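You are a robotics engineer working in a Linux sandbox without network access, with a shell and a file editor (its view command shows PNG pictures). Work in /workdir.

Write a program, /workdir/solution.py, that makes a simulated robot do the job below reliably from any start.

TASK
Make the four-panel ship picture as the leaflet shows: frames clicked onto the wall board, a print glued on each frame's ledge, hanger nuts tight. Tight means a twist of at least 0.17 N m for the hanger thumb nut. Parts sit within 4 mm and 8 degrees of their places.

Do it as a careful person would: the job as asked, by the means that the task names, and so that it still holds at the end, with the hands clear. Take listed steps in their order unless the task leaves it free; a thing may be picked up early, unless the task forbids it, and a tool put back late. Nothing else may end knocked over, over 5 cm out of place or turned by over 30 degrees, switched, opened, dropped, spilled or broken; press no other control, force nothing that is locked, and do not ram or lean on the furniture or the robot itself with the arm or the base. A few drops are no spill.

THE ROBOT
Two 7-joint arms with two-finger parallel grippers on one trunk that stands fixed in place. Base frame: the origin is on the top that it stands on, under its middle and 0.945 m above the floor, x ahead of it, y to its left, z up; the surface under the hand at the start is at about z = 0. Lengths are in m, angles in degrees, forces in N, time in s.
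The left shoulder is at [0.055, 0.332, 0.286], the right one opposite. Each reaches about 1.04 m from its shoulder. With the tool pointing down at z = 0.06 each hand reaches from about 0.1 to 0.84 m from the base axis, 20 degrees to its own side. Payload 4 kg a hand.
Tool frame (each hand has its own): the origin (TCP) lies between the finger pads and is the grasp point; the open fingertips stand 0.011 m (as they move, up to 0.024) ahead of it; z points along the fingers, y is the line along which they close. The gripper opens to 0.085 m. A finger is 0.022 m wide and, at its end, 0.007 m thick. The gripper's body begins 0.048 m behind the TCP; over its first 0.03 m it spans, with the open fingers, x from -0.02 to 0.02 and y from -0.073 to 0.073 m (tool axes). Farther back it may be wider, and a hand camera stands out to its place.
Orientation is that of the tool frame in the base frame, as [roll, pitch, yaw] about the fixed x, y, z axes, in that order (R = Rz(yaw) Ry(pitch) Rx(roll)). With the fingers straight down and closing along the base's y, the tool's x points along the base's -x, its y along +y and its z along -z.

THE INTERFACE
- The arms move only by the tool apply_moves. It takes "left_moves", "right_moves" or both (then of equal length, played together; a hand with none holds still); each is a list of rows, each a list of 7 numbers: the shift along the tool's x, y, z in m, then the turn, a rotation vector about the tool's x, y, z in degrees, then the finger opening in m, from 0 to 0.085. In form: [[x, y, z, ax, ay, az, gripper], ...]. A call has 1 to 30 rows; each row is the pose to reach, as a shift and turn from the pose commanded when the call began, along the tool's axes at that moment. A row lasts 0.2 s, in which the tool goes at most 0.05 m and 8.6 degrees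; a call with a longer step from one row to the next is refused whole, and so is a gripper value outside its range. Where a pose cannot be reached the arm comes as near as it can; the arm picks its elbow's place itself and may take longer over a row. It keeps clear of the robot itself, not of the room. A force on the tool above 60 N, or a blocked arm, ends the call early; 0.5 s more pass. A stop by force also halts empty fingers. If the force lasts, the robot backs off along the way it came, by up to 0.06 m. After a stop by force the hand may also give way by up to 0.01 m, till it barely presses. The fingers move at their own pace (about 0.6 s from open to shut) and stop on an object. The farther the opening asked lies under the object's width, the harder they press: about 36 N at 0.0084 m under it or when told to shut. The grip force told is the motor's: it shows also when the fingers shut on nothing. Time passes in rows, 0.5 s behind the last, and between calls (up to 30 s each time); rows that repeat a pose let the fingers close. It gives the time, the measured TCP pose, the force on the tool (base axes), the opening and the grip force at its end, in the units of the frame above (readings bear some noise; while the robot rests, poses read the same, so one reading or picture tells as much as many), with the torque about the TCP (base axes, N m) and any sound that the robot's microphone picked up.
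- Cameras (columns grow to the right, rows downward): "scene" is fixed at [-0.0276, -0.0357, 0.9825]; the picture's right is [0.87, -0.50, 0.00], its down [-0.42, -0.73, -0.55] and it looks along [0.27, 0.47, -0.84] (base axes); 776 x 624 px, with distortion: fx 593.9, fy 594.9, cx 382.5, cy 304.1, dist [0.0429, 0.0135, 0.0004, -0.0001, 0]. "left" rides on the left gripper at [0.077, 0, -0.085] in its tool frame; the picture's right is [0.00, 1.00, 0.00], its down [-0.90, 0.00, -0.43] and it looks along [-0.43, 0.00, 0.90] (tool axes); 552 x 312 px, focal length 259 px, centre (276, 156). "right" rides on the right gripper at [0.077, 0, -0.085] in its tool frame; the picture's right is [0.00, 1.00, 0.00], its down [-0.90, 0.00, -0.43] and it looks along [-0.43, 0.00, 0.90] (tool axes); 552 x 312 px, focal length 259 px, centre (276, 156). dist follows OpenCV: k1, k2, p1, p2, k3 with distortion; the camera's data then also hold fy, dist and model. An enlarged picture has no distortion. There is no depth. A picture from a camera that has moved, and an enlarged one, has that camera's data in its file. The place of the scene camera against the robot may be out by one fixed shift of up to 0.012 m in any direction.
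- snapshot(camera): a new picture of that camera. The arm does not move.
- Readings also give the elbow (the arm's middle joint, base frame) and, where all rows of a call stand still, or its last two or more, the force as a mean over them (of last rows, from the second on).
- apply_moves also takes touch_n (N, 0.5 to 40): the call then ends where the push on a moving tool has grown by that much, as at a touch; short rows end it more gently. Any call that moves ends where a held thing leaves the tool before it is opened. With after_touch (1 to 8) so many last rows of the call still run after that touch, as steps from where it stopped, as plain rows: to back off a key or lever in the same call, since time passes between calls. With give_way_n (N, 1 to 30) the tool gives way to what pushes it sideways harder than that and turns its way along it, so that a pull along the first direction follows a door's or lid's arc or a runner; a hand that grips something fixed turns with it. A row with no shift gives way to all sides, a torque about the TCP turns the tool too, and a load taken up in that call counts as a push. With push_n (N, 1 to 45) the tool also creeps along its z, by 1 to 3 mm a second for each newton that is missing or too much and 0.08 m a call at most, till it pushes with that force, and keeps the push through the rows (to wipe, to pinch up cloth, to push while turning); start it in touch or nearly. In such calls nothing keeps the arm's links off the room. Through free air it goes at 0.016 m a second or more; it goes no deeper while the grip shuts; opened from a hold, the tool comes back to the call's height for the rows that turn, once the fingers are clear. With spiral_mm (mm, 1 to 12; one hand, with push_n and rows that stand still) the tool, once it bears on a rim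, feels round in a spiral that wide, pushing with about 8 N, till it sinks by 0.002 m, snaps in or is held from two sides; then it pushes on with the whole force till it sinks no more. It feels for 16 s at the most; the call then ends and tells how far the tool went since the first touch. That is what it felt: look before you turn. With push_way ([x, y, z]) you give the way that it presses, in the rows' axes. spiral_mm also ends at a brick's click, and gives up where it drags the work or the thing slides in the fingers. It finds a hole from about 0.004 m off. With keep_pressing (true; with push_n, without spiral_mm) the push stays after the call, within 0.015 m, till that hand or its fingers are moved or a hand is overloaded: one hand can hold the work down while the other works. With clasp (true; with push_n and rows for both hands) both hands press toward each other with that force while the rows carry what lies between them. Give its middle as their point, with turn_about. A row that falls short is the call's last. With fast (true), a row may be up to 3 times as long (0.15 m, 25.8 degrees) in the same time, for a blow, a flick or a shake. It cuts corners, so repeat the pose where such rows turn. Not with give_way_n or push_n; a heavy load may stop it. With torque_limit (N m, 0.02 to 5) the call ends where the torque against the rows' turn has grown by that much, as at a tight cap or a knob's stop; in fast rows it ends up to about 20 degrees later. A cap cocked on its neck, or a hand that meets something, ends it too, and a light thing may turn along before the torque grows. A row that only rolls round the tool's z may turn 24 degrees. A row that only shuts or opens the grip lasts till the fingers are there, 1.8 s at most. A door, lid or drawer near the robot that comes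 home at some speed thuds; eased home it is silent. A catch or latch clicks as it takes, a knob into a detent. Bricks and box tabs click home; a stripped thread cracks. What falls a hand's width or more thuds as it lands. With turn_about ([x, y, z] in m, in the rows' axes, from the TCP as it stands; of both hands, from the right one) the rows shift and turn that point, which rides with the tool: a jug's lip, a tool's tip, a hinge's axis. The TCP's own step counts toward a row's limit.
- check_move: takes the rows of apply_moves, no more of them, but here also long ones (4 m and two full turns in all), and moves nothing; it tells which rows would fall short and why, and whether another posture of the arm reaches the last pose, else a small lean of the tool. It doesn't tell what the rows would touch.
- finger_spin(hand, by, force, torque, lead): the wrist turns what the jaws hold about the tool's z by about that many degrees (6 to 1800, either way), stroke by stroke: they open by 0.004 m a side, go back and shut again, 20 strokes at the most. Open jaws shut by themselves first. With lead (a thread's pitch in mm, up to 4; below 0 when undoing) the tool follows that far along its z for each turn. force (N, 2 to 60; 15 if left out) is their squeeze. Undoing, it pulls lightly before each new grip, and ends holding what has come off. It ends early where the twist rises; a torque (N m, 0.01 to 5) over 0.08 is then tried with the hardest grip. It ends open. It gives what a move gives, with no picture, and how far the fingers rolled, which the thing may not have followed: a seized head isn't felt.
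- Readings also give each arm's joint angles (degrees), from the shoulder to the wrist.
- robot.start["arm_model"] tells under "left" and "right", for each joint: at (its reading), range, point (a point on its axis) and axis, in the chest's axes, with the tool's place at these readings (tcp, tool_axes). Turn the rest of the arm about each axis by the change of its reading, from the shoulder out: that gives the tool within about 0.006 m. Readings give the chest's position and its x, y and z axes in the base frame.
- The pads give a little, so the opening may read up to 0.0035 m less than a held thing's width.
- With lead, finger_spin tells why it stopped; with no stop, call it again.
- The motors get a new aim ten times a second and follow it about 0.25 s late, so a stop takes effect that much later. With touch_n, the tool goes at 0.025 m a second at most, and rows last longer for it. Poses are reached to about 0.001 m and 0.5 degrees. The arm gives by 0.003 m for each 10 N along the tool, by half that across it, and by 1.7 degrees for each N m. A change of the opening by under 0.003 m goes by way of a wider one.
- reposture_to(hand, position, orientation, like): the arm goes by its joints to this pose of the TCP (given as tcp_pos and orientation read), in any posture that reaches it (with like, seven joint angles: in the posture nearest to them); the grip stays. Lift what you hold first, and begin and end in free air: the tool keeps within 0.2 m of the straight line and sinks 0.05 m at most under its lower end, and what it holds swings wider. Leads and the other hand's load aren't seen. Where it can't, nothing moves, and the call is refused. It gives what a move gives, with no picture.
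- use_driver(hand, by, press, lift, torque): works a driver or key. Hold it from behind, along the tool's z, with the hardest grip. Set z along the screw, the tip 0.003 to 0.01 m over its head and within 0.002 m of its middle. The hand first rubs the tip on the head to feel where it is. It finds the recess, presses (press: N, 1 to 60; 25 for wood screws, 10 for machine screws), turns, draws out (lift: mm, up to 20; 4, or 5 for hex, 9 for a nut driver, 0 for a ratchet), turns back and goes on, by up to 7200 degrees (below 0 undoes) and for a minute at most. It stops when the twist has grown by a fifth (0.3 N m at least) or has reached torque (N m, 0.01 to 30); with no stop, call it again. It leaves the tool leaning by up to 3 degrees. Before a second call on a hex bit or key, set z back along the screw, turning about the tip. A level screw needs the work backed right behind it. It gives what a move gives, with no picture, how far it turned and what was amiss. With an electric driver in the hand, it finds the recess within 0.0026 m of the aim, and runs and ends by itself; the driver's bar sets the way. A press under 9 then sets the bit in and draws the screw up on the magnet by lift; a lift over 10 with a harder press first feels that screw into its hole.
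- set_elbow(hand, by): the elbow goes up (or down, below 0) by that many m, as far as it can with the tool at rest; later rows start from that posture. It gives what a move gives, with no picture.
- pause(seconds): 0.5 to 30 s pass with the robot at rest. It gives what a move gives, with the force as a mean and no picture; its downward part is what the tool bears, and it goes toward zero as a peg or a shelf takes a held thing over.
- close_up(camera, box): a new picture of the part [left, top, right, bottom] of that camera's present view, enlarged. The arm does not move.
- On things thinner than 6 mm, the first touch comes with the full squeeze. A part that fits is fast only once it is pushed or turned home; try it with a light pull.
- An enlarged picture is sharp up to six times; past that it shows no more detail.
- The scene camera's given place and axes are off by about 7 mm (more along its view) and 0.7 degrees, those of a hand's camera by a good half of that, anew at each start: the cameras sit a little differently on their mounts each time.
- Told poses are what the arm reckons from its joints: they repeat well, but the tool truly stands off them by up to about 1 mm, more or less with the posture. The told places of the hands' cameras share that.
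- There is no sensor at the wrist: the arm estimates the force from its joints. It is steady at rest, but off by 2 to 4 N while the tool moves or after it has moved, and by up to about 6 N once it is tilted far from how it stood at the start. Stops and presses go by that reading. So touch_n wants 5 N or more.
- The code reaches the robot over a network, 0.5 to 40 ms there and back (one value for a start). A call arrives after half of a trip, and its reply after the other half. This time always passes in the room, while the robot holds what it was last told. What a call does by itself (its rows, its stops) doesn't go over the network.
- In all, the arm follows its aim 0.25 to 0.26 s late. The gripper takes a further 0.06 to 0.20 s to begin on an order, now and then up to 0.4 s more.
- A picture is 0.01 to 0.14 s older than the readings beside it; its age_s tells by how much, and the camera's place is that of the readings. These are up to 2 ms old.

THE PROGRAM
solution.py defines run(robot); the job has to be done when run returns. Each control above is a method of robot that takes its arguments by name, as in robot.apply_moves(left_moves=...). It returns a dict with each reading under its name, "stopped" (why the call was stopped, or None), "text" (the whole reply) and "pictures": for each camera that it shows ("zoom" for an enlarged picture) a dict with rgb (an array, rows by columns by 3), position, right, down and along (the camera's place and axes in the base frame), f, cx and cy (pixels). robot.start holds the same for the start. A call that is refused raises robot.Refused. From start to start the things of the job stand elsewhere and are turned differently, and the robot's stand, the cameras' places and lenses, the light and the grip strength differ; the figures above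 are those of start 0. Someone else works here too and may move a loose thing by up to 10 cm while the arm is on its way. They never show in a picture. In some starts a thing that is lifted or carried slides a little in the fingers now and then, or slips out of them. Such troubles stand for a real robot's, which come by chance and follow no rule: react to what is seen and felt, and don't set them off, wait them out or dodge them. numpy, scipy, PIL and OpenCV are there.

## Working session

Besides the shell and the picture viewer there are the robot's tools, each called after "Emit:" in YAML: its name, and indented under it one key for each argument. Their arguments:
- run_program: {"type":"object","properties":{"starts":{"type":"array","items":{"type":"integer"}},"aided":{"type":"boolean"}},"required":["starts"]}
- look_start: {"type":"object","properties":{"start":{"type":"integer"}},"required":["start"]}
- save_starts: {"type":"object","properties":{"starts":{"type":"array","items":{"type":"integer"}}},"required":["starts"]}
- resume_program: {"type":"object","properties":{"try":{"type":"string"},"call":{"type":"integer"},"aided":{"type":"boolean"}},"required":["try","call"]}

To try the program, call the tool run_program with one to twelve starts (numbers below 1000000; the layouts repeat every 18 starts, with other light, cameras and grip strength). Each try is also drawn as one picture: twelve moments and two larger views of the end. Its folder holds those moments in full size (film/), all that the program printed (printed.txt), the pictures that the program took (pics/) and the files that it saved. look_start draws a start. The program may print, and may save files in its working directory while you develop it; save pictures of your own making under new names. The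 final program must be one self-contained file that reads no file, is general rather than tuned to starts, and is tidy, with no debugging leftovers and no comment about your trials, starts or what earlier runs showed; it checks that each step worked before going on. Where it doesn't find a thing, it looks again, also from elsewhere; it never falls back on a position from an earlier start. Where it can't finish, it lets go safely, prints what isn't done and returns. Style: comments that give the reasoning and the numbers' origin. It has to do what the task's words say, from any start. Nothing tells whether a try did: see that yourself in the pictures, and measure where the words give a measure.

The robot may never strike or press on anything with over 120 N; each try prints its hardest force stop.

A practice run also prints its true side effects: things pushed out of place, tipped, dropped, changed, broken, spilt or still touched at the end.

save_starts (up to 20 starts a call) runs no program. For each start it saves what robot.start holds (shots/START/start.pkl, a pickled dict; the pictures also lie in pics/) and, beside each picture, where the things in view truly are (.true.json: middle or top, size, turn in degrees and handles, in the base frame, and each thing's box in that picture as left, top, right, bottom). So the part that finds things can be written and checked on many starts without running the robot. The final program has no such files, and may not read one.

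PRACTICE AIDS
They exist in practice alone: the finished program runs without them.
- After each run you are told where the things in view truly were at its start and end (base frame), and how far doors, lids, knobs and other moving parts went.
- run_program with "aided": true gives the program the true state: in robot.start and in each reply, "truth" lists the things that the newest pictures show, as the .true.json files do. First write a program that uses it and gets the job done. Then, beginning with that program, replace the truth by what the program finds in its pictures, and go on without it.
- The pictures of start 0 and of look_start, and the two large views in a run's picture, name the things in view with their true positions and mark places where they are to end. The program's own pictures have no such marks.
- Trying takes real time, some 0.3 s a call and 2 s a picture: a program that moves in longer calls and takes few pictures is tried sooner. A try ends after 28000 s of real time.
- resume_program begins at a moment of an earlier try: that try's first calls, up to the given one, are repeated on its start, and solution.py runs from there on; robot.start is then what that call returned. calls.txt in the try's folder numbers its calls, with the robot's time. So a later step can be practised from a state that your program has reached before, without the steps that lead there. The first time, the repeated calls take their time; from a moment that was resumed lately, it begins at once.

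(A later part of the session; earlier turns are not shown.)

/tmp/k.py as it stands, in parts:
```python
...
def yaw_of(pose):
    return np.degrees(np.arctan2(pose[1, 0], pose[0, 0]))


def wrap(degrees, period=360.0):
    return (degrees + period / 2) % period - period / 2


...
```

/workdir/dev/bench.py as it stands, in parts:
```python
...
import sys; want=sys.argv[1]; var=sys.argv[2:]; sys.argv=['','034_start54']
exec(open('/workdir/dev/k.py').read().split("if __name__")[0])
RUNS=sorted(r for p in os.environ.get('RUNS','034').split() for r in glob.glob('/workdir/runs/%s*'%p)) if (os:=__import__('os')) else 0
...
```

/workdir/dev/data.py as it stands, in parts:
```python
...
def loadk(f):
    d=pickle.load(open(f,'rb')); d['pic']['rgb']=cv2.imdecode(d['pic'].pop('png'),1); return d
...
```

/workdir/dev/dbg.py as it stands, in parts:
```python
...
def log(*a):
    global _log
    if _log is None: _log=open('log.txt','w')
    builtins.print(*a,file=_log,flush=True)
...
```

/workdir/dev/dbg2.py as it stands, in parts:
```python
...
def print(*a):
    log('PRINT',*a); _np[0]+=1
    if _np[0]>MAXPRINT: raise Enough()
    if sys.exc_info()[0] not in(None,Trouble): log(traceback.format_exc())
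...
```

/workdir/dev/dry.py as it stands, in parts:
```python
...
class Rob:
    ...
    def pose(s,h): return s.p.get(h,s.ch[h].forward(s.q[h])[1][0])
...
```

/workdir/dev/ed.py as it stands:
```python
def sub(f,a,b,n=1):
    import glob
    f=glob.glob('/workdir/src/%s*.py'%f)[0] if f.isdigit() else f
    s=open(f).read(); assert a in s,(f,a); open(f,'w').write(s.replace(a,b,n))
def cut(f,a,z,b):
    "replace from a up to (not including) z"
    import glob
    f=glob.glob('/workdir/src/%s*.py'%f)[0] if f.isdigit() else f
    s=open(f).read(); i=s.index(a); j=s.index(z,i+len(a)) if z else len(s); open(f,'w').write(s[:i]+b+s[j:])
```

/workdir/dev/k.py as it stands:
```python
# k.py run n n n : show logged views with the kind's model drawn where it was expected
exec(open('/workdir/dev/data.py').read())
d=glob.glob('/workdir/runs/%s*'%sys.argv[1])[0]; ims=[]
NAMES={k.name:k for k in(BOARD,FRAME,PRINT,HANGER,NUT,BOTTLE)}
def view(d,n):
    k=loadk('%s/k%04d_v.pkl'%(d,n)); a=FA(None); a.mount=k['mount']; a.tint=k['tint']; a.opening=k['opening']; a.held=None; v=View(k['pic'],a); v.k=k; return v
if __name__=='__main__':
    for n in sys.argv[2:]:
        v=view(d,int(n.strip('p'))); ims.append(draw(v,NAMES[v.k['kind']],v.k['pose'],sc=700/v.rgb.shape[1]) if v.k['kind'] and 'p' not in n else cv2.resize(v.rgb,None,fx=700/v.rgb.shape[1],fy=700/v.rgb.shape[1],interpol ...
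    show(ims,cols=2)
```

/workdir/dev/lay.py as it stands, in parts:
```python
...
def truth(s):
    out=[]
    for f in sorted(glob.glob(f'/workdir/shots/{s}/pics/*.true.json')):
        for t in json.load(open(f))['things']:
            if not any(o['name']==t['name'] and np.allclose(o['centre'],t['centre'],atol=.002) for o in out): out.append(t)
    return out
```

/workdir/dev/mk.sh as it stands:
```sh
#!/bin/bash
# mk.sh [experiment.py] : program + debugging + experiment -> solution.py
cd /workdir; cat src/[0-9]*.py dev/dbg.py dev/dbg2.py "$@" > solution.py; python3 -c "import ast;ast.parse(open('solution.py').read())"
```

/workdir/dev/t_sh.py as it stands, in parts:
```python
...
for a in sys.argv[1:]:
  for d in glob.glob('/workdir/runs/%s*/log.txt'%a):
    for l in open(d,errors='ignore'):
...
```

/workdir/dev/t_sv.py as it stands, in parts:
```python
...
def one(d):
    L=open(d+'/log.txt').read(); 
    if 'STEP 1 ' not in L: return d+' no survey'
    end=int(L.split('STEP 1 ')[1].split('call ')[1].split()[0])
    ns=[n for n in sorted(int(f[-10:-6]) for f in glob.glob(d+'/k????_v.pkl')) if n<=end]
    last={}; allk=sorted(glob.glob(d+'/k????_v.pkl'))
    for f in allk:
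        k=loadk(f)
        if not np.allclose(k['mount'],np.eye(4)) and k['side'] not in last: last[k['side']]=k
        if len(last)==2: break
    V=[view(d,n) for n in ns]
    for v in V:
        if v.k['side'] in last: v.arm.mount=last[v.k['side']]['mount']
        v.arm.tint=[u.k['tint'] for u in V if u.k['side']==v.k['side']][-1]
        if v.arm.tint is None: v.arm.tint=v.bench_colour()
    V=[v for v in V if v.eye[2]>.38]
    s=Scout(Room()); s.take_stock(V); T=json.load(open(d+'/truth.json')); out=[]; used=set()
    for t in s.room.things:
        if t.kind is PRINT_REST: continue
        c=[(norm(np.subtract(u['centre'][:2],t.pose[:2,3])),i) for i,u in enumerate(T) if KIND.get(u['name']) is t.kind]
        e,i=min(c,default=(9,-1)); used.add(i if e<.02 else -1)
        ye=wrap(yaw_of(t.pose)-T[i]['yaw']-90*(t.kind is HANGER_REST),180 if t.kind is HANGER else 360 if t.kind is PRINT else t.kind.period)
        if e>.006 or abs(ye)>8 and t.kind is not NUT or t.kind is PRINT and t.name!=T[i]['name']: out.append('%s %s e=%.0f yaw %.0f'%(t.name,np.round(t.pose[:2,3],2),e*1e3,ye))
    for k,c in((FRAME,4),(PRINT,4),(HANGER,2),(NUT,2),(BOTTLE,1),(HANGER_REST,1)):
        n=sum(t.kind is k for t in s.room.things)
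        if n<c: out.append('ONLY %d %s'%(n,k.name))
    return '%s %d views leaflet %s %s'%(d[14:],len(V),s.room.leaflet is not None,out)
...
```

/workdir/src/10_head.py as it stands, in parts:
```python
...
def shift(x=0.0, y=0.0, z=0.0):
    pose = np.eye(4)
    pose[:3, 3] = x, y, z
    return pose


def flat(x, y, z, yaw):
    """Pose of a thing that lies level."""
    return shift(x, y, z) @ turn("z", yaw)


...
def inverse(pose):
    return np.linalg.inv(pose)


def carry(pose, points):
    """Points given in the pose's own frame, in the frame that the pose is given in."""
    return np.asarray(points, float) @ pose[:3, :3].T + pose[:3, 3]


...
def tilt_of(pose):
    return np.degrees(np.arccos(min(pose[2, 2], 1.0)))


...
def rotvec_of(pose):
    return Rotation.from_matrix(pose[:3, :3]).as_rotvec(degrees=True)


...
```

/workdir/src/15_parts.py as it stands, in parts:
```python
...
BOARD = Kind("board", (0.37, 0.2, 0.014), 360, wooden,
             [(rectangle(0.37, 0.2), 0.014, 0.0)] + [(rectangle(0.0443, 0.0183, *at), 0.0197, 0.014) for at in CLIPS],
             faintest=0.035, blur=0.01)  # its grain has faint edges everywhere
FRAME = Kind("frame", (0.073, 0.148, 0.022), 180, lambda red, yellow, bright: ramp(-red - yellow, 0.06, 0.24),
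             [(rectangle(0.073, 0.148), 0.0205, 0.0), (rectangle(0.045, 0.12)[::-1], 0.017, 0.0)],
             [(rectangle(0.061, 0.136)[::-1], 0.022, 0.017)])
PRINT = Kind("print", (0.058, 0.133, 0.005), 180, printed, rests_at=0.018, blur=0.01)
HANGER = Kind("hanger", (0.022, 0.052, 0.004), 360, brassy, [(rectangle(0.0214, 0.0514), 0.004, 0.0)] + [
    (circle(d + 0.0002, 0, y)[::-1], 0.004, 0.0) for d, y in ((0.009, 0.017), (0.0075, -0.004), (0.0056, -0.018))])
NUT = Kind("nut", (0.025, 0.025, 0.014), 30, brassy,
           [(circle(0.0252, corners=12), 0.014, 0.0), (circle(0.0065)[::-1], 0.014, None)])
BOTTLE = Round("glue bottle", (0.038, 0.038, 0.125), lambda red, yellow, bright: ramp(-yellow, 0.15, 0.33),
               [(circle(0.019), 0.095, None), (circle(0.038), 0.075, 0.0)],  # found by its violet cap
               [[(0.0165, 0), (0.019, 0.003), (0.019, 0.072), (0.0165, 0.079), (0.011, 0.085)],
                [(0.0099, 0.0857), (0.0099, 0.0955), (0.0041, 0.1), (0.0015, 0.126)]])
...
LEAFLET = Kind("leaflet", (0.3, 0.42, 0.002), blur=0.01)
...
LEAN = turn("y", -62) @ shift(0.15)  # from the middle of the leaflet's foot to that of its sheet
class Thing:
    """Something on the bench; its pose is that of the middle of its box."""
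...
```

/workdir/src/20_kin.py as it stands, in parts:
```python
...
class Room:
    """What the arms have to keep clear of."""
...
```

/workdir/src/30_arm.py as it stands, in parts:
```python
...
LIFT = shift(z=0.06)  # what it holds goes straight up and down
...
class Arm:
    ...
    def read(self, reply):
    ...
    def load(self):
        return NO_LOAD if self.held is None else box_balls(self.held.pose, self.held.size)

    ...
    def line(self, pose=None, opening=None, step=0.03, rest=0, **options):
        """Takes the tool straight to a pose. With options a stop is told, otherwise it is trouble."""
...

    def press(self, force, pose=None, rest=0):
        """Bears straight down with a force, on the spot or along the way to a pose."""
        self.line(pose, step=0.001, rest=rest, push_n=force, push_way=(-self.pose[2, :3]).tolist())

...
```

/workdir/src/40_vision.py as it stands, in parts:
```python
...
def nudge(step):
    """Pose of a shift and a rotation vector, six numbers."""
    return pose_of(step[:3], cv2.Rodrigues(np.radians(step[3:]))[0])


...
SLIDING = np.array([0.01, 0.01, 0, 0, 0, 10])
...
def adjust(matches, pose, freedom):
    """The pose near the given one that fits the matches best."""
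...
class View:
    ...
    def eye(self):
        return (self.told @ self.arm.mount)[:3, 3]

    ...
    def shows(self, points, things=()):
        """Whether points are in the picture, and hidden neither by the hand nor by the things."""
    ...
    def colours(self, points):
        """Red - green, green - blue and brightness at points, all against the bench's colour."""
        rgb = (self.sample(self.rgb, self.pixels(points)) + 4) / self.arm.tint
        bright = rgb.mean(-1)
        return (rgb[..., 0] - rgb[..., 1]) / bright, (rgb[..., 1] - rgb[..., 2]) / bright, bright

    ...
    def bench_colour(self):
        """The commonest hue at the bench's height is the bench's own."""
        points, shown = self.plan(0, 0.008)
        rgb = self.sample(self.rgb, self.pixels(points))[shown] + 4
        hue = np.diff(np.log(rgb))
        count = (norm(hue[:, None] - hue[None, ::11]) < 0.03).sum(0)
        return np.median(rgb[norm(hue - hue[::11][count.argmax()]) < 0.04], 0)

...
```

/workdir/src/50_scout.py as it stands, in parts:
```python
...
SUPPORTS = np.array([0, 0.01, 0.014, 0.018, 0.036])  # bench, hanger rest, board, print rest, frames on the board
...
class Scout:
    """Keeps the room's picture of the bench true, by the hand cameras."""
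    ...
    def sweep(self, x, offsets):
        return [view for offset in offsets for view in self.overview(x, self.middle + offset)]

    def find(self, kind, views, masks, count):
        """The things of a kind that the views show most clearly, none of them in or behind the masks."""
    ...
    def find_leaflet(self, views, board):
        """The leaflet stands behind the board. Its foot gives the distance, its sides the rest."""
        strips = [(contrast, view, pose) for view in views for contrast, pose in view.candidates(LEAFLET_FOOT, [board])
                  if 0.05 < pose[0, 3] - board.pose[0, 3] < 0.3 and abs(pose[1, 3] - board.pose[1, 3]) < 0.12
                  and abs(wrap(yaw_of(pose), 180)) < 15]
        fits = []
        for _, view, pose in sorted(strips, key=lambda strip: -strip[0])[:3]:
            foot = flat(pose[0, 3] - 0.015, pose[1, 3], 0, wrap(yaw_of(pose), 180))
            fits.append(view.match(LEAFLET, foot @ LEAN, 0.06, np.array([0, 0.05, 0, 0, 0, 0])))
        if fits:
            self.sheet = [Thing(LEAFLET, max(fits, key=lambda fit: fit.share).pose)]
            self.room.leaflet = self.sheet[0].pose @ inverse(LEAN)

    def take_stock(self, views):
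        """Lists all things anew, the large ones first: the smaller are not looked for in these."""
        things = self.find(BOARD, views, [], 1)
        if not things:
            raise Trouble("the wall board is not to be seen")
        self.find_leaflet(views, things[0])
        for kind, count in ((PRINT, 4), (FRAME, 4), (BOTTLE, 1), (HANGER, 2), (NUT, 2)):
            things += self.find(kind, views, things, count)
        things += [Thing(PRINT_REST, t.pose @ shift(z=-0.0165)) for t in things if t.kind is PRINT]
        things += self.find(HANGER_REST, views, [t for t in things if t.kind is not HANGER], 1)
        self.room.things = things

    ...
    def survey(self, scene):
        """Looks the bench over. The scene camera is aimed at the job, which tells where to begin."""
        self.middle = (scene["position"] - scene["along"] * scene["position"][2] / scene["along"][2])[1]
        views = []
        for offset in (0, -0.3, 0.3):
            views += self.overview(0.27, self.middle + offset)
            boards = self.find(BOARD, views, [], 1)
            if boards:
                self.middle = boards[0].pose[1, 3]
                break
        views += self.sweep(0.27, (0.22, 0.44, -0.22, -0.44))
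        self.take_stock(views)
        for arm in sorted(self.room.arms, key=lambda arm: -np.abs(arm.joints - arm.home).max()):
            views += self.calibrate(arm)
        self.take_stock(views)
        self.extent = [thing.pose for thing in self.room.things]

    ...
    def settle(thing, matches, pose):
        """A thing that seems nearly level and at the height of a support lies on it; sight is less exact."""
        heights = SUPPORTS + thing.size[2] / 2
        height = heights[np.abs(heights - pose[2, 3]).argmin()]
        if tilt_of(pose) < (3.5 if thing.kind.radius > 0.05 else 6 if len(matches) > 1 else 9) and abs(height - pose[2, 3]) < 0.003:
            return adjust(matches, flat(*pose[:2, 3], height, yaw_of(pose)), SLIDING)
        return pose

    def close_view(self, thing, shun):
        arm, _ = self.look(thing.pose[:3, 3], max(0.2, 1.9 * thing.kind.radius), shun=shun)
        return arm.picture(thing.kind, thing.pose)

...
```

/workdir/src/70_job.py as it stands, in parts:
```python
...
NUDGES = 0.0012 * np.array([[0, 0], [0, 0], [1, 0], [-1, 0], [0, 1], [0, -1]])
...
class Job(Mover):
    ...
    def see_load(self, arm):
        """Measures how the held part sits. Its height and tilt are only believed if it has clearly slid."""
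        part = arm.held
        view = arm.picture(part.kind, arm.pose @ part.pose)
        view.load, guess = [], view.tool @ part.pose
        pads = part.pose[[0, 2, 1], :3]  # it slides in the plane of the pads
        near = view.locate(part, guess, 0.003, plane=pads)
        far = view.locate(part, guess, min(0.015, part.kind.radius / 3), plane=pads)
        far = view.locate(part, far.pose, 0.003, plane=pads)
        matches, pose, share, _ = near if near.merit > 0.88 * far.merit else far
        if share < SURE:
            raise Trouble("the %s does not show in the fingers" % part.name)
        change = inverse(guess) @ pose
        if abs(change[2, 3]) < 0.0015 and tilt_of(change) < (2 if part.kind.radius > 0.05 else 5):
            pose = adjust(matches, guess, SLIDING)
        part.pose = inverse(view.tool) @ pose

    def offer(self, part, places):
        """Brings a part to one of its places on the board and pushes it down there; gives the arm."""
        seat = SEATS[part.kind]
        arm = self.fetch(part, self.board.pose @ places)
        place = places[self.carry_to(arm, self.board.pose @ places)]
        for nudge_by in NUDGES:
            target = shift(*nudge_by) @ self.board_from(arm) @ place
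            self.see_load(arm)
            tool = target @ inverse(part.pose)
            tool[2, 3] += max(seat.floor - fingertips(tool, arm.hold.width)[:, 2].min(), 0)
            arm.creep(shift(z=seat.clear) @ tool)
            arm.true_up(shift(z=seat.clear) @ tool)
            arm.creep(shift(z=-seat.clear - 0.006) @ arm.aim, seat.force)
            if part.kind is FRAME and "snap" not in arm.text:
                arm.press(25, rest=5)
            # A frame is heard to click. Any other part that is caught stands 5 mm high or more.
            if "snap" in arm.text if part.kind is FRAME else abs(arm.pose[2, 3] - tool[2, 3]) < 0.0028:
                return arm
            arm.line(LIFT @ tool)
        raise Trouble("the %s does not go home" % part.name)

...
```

View /workdir/v/m.png

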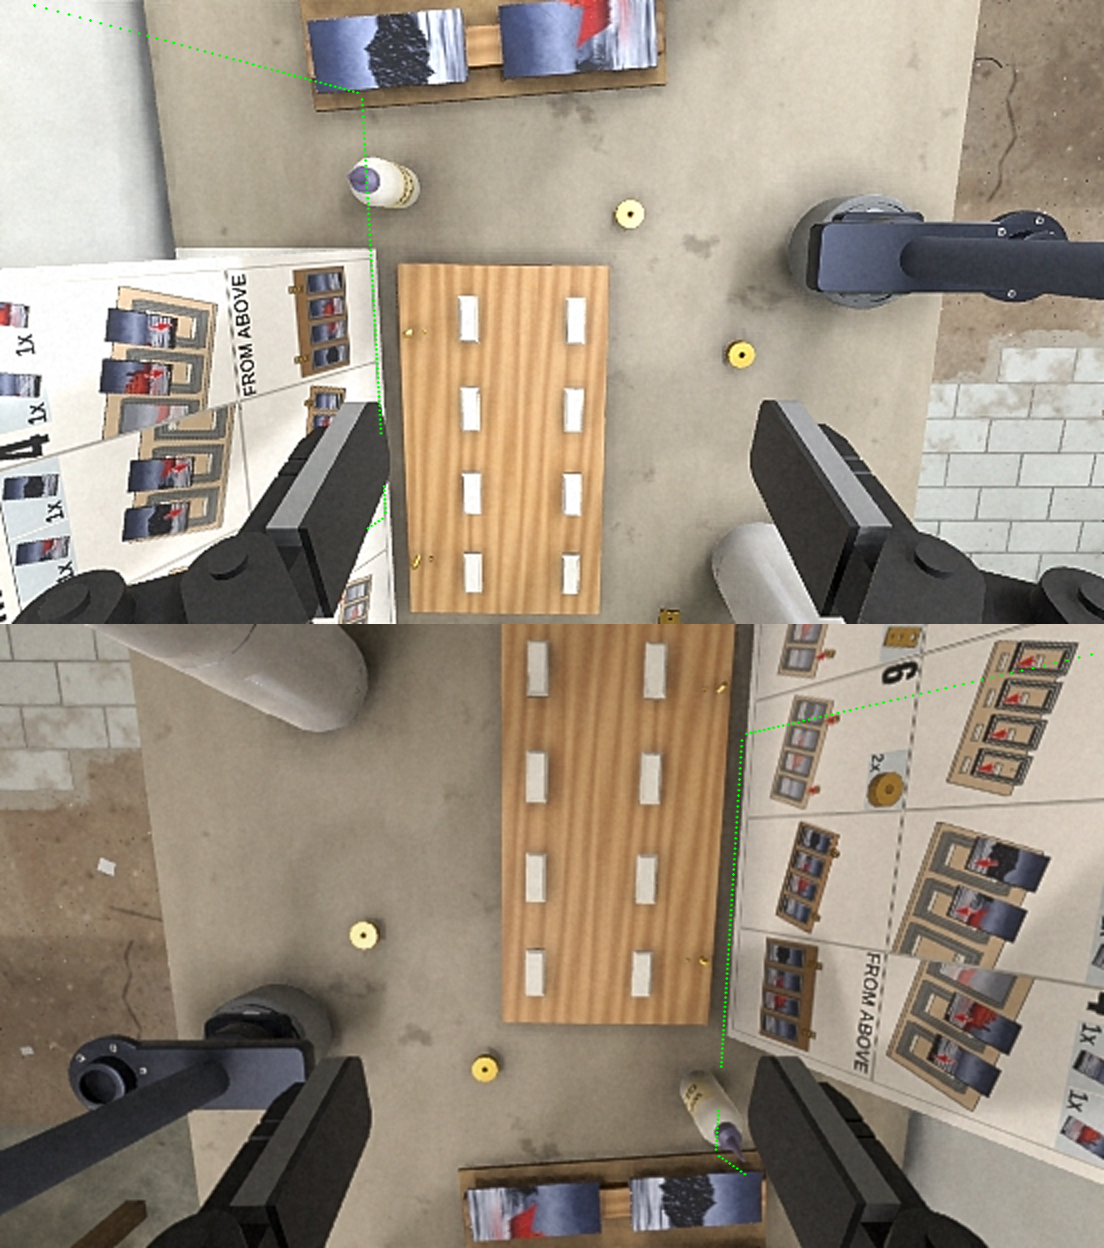

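```bash
cd /workdir; cat > dev/t_lf.py <<'EOF'
# leaflet location on logged surveys
import sys; A=sys.argv[1:]; sys.argv=['','035']
exec(open('/workdir/dev/k.py').read().split("if __name__")[0])
import multiprocessing as mp, json; cv2.setNumThreads(1)
def survey_views(d):
    L=open(d+'/log.txt').read()
    if 'STEP 1 ' not in L or 'STEP 0 ' not in L: return None
    end=int(L.split('STEP 1 ')[1].split('call ')[1].split()[0])
    ns=[n for n in sorted(int(f[-10:-6]) for f in glob.glob(d+'/k????_v.pkl')) if n<=end]
    last={}
    for f in sorted(glob.glob(d+'/k????_v.pkl')):
        k=loadk(f)
        if not np.allclose(k['mount'],np.eye(4)) and k['side'] not in last: last[k['side']]=k
        if len(last)==2: break
    V=[view(d,n) for n in ns]
    for v in V:
        if v.k['side'] in last: v.arm.mount=last[v.k['side']]['mount']
        v.arm.tint=[u.k['tint'] for u in V if u.k['side']==v.k['side']][-1]
        if v.arm.tint is None: v.arm.tint=v.bench_colour()
    return [v for v in V if v.eye[2]>.38]
def one(d):
    V=survey_views(d)
    if not V: return None
    T=json.load(open(d+'/truth.json')); l=[u for u in T if 'leaflet' in u['name']]
    out=[]
    for W in (V[:5],V):
        if W is not V:
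            pass
        s=Scout(Room()); b=s.find(BOARD,W,[],1)[0]; s.find_leaflet(W,b)
        if s.room.leaflet is None: out.append(None); continue
        p=s.sheet[0].pose
        out.append((np.round((p[:2,3]-l[0]['centre'][:2])*1e3).tolist(),round(wrap(yaw_of(s.room.leaflet)-l[0]['yaw']-90))) if l else p[:2,3])
    return '%s %s rel.board %s'%(d[14:],out,l and np.round(np.subtract(l[0]['centre'][:2],b.pose[:2,3]),3))
if __name__=='__main__':
  with mp.Pool(2) as P:
    for r in P.imap(one,[d for a in A for d in sorted(glob.glob('/workdir/runs/%s*'%a))]):
        if r: print(r)
EOF
OMP_NUM_THREADS=1 python3 dev/t_lf.py 033 034 035 036
```

```text
033_start54 [([-23.0, 1.0], 0), ([-23.0, 34.0], 0)] rel.board [ 0.215 -0.044]
033_start57 [([-23.0, -0.0], 1), ([-24.0, -1.0], 1)] rel.board [0.221 0.015]
033_start60 [([-27.0, 2.0], 1), ([-27.0, 2.0], 1)] rel.board [ 0.307 -0.077]
034_start54 [([-23.0, 31.0], 0), ([-23.0, -0.0], 0)] rel.board [ 0.215 -0.044]
034_start55 [([-23.0, -1.0], 1), ([-23.0, -1.0], 1)] rel.board [ 0.225 -0.021]
034_start56 [([-25.0, -0.0], 0), ([-25.0, -0.0], 0)] rel.board [ 0.215 -0.004]
034_start57 [([-23.0, -0.0], 1), ([-24.0, -2.0], 1)] rel.board [0.221 0.015]
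034_start59 [([-27.0, -0.0], -1), ([-27.0, -0.0], -1)] rel.board [0.219 0.009]
034_start60 [([-26.0, 0.0], 1), ([-26.0, 0.0], 1)] rel.board [ 0.307 -0.078]
035_start109 [([-31.0, 3.0], -1), ([-25.0, -0.0], 1)] rel.board [ 0.226 -0.02 ]
035_start110 [([-25.0, 0.0], 0), ([-25.0, 2.0], 0)] rel.board [ 0.216 -0.005]
035_start112 [([-26.0, -1.0], 0), ([-26.0, -1.0], 0)] rel.board [ 0.223 -0.004]
035_start113 [([-25.0, 40.0], -1), ([-28.0, 1.0], 1)] rel.board [0.223 0.004]
035_start115 [([-25.0, -4.0], 1), ([-20.0, -95.0], 1)] rel.board [0.223 0.047]
035_start116 [([-24.0, 1.0], 0), ([-24.0, -1.0], 0)] rel.board [0.221 0.   ]
035_start118 [([-24.0, -2.0], 0), ([-29.0, -1.0], 0)] rel.board [0.224 0.014]
035_start119 [([-27.0, 1.0], -1), ([-27.0, 1.0], -1)] rel.board [ 0.311 -0.006]
035_start120 [([-23.0, 1.0], 0), ([-27.0, 37.0], 0)] rel.board [ 0.319 -0.024]
035_start122 [([-21.0, 7.0], 0), ([-26.0, -139.0], 0)] rel.board [0.217 0.009]
035_start125 [([-24.0, -30.0], 0), ([-24.0, -30.0], 0)] rel.board [0.222 0.   ]
035_start54 [([-23.0, 1.0], 0), ([-23.0, 31.0], 0)] rel.board [ 0.215 -0.044]
036_start113 [([-23.0, 41.0], 1), ([-28.0, 1.0], 1)] rel.board [0.222 0.005]
036_start118 [([-29.0, -1.0], 0), ([-29.0, -1.0], 0)] rel.board [0.225 0.015]
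036_start122 [([-21.0, 8.0], 0), ([-26.0, -139.0], 0)] rel.board [0.217 0.009]
036_start36 [([-23.0, -1.0], 0), ([-23.0, -1.0], 0)] rel.board [ 0.215 -0.044]
036_start54 [([-23.0, 31.0], 0), ([-23.0, 32.0], 0)] rel.board [ 0.215 -0.043]
```

```bash
cd /workdir; cat > /tmp/e.py <<'EOF'
import sys; sys.path.insert(0,'/workdir/dev')
from ed import *
cut('50','        fits = []\n        for _, view, pose in sorted(strips','    def take_stock','''        if not strips:
            return
        pose = max(strips, key=lambda strip: strip[0])[1]
        foot = flat(*pose[:3, 3] * [1, 1, 0], wrap(yaw_of(pose), 180))
        foot = foot @ shift(-0.015, carry(inverse(foot), board.pose[:3, 3])[1])
        # Few views show both sides, so all are added up: in 3 mm steps along the sheet, how much of an edge runs up it.
        along, up = np.meshgrid(np.arange(-110, 111) * 0.003, np.linspace(-0.14, 0.14, 29))
        points = carry(foot @ LEAN, np.dstack([up, along, 0 * up]))
        shown = np.array([view.shows(points) for view in views])
        bright = np.log([view.colours(points)[2] for view in views])
        # The sheet is whiter than what shows beside it.
        rise = (np.tanh(np.gradient(bright, axis=2) / 0.05) * shown).sum((0, 1)) / (shown.sum((0, 1)) + 10)
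        rise = ndimage.gaussian_filter1d(rise, 1)
        foot = foot @ shift(0, along[0, 70 + (rise[:-140] - rise[140:]).argmax()])
        self.room.leaflet, self.sheet = foot, [Thing(LEAFLET, foot @ LEAN)]

''')
sub('50','strips = [(contrast, view, pose) for','strips = [(contrast, pose) for')
sub('50','''and abs(pose[1, 3] - board.pose[1, 3]) < 0.12
''','''and abs(pose[1, 3] - board.pose[1, 3]) < 0.15
''')
EOF
python3 /tmp/e.py; OMP_NUM_THREADS=1 python3 dev/t_lf.py 033 034 035 036
```

```text
033_start54 [([-23.0, -1.0], 0), ([-23.0, -1.0], 0)] rel.board [ 0.215 -0.044]
033_start57 [([-28.0, -1.0], 1), ([-24.0, -1.0], 1)] rel.board [0.221 0.015]
033_start60 [([-27.0, 3.0], 1), ([-27.0, 3.0], 1)] rel.board [ 0.307 -0.077]
034_start54 [([-23.0, -1.0], 0), ([-23.0, -1.0], 0)] rel.board [ 0.215 -0.044]
034_start55 [([-23.0, 1.0], 1), ([-24.0, 2.0], 1)] rel.board [ 0.225 -0.021]
034_start56 [([-25.0, -2.0], 0), ([-25.0, -2.0], 0)] rel.board [ 0.215 -0.004]
034_start57 [([-23.0, -1.0], 1), ([-23.0, -1.0], 1)] rel.board [0.221 0.015]
034_start59 [([-28.0, -0.0], -1), ([-23.0, -0.0], -1)] rel.board [0.219 0.009]
034_start60 [([-25.0, 1.0], 1), ([-25.0, 1.0], 1)] rel.board [ 0.307 -0.078]
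035_start109 [([-29.0, 1.0], 1), ([-28.0, 1.0], 1)] rel.board [ 0.226 -0.02 ]
035_start110 [([-25.0, 2.0], 0), ([-25.0, 2.0], 0)] rel.board [ 0.216 -0.005]
035_start112 [([-26.0, -3.0], 0), ([-26.0, -2.0], 0)] rel.board [ 0.223 -0.004]
035_start113 [([-27.0, 1.0], -1), ([-28.0, 2.0], 1)] rel.board [0.223 0.004]
035_start115 [([-26.0, -3.0], 1), ([-26.0, -3.0], 2)] rel.board [0.223 0.047]
035_start116 [([-24.0, -0.0], 0), ([-24.0, -0.0], 0)] rel.board [0.221 0.   ]
035_start118 [([-29.0, -3.0], 0), ([-29.0, -2.0], 0)] rel.board [0.224 0.014]
035_start119 [([-27.0, 0.0], -1), ([-27.0, -0.0], -1)] rel.board [ 0.311 -0.006]
035_start120 [([-24.0, -0.0], 0), ([-24.0, -1.0], 0)] rel.board [ 0.319 -0.024]
035_start122 [([-22.0, 5.0], 2), ([-26.0, 3.0], 0)] rel.board [0.217 0.009]
035_start125 [([-24.0, -0.0], 0), ([-24.0, -0.0], 0)] rel.board [0.222 0.   ]
035_start54 [([-23.0, -1.0], 0), ([-23.0, -1.0], 0)] rel.board [ 0.215 -0.044]
036_start113 [([-27.0, 1.0], -1), ([-28.0, 1.0], 1)] rel.board [0.222 0.005]
036_start118 [([-29.0, -3.0], 0), ([-29.0, -3.0], 0)] rel.board [0.225 0.015]
036_start122 [([-22.0, 5.0], 2), ([-26.0, 6.0], 0)] rel.board [0.217 0.009]
036_start36 [([-23.0, -1.0], 0), ([-23.0, -1.0], 0)] rel.board [ 0.215 -0.044]
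036_start54 [([-23.0, -2.0], 0), ([-23.0, -2.0], 0)] rel.board [ 0.215 -0.043]
```

```bash
cd /workdir; cat > /tmp/e.py <<'EOF'
import sys; sys.path.insert(0,'/workdir/dev')
from ed import *
cut('50','        """A thing that seems nearly level and at','    def close_view','''        """A thing that seems nearly level and at the height of a support lies on it; sight is less exact.

        It is good to 3 mm in height, but glare can double that: the support that the thing had is preferred.
        """
        off = np.abs(SUPPORTS - max(pose[2, 3] - thing.size[2] / 2, 0)) - 0.003 * (np.abs(SUPPORTS - thing.foot) < 0.001)
        if off.min() < 0.003 and tilt_of(pose) < (3.5 if thing.kind.radius > 0.05 else 6 if len(matches) > 1 else 9):
            return adjust(matches, flat(*pose[:2, 3], SUPPORTS[off.argmin()] + thing.size[2] / 2, yaw_of(pose)), SLIDING)
        return pose

''')
sub('50','''        views += self.sweep(0.27, (0.22, 0.44, -0.22, -0.44))
        self.take_stock(views)
''','''        # The arms go no lower till the bottle is known: it alone stands high enough to be knocked.
        for x, offsets in ((0.27, (0.22, 0.44, -0.22, -0.44)), (0.38, (-0.33, 0, 0.33)), (0.16, (0.33, 0, -0.33))):
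            views += self.sweep(x, offsets)
            self.take_stock(views)
            if any(thing.kind is BOTTLE for thing in self.room.things):
                break
''')
cut('70','        change = inverse(guess) @ pose\n','    def offer','''        change = inverse(guess) @ pose
        lean, sunk = rotvec_of(change) @ pads[2], change[2, 3]
        lean *= abs(np.radians(lean)) * part.kind.radius > 0.0025
        sunk *= abs(sunk) > 0.0015
        pose = guess @ nudge(np.r_[change[:2, 3], sunk, lean * pads[2]])
        part.pose = inverse(view.tool) @ adjust(matches, pose, SLIDING)

''')
sub('70','''Its height and tilt are only believed if it has clearly slid."""''','''Its height and lean are only believed if it has clearly slid."""''')
cut('70','            if part.kind is FRAME and "snap" not in arm.text:','            arm.line(LIFT @ tool)','''            if not home() and part.kind is not PRINT:
                arm.press(seat.force + 6, rest=5, spiral_mm=3)
            if home():
                return arm
''')
sub('70','''        for nudge_by in NUDGES:
''','''
        def home():
            """A frame is heard to click. Any other part that is caught stands 5 mm high or more."""
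            return "snap" in arm.text if part.kind is FRAME else abs(arm.pose[2, 3] - tool[2, 3]) < 0.0028

        for nudge_by in NUDGES:
''')
sub('30','''    def press(self, force, pose=None, rest=0):''','''    def press(self, force, pose=None, **options):''')
sub('30','''step=0.001, rest=rest, push_n=force, push_way=(-self.pose[2, :3]).tolist())''','''step=0.001, push_n=force, push_way=(-self.pose[2, :3]).tolist(), **options)''')
EOF
python3 /tmp/e.py; grep -n "press(25\|snap" runs/03[4-6]*/log.txt | grep push_n | cut -c1-330 | head; grep -c "push_n': 25" runs/03[4-6]*/log.txt
```

```text
runs/035_start109/log.txt:1099:  #786 l t=1672 apply_ 6r[0.0, -0.0, 0.0, -0.0, 0.0, 0.0, 0.0] {'push_n': 25, 'push_way': [0.2147353271670632, 0.0034092224705768582, 0.9766663281124219]} p=[285.8, 414.2, 41.7] f=[-7.6, -3.4, 12.3] w=72.9 gf=41.1 tz=0.2 q=[-16, 31, 1, 133, 7, 28, 10] ['heard: snap']
runs/034_start54/log.txt:1
runs/034_start55/log.txt:0
runs/034_start56/log.txt:0
runs/034_start57/log.txt:0
runs/034_start59/log.txt:0
runs/034_start60/log.txt:0
runs/035_start109/log.txt:2
runs/035_start110/log.txt:0
runs/035_start112/log.txt:0
runs/035_start113/log.txt:0
runs/035_start115/log.txt:0
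runs/035_start116/log.txt:0
runs/035_start118/log.txt:0
runs/035_start119/log.txt:0
runs/035_start120/log.txt:0
runs/035_start122/log.txt:0
runs/035_start125/log.txt:0
runs/035_start54/log.txt:0
runs/036_start113/log.txt:1
runs/036_start118/log.txt:0
runs/036_start122/log.txt:0
runs/036_start36/log.txt:0
runs/036_start54/log.txt:1
```

```bash
cd /workdir; cat > dev/x_off.py <<'EOF'
if os.getcwd().endswith(('start128','start129','start130')):
    _bf=Job.board_from; _seen=set()
    def _b(self,arm):
        p=_bf(self,arm)
        if arm.held.kind in(FRAME,HANGER,NUT) and id(arm.held) not in _seen:
            _seen.add(id(arm.held)); a=np.radians(len(_seen)*100); log('    ~OFFSET',arm.held.name); return shift(.0025*np.cos(a),.0025*np.sin(a))@p
        return p
    Job.board_from=_b
EOF
dev/mk.sh dev/x_off.py; OMP_NUM_THREADS=1 timeout 500 python3 dev/t_sv.py 036
```

```text
036_start113 7 views leaflet True []
036_start118 7 views leaflet True ['hanger [0.36 0.67] e=7 yaw -1']
036_start122 7 views leaflet True ['frame [0.47 0.55] e=10 yaw 1', 'hanger [0.32 0.45] e=8 yaw 2']
036_start36 7 views leaflet True []
036_start54 7 views leaflet True []
```

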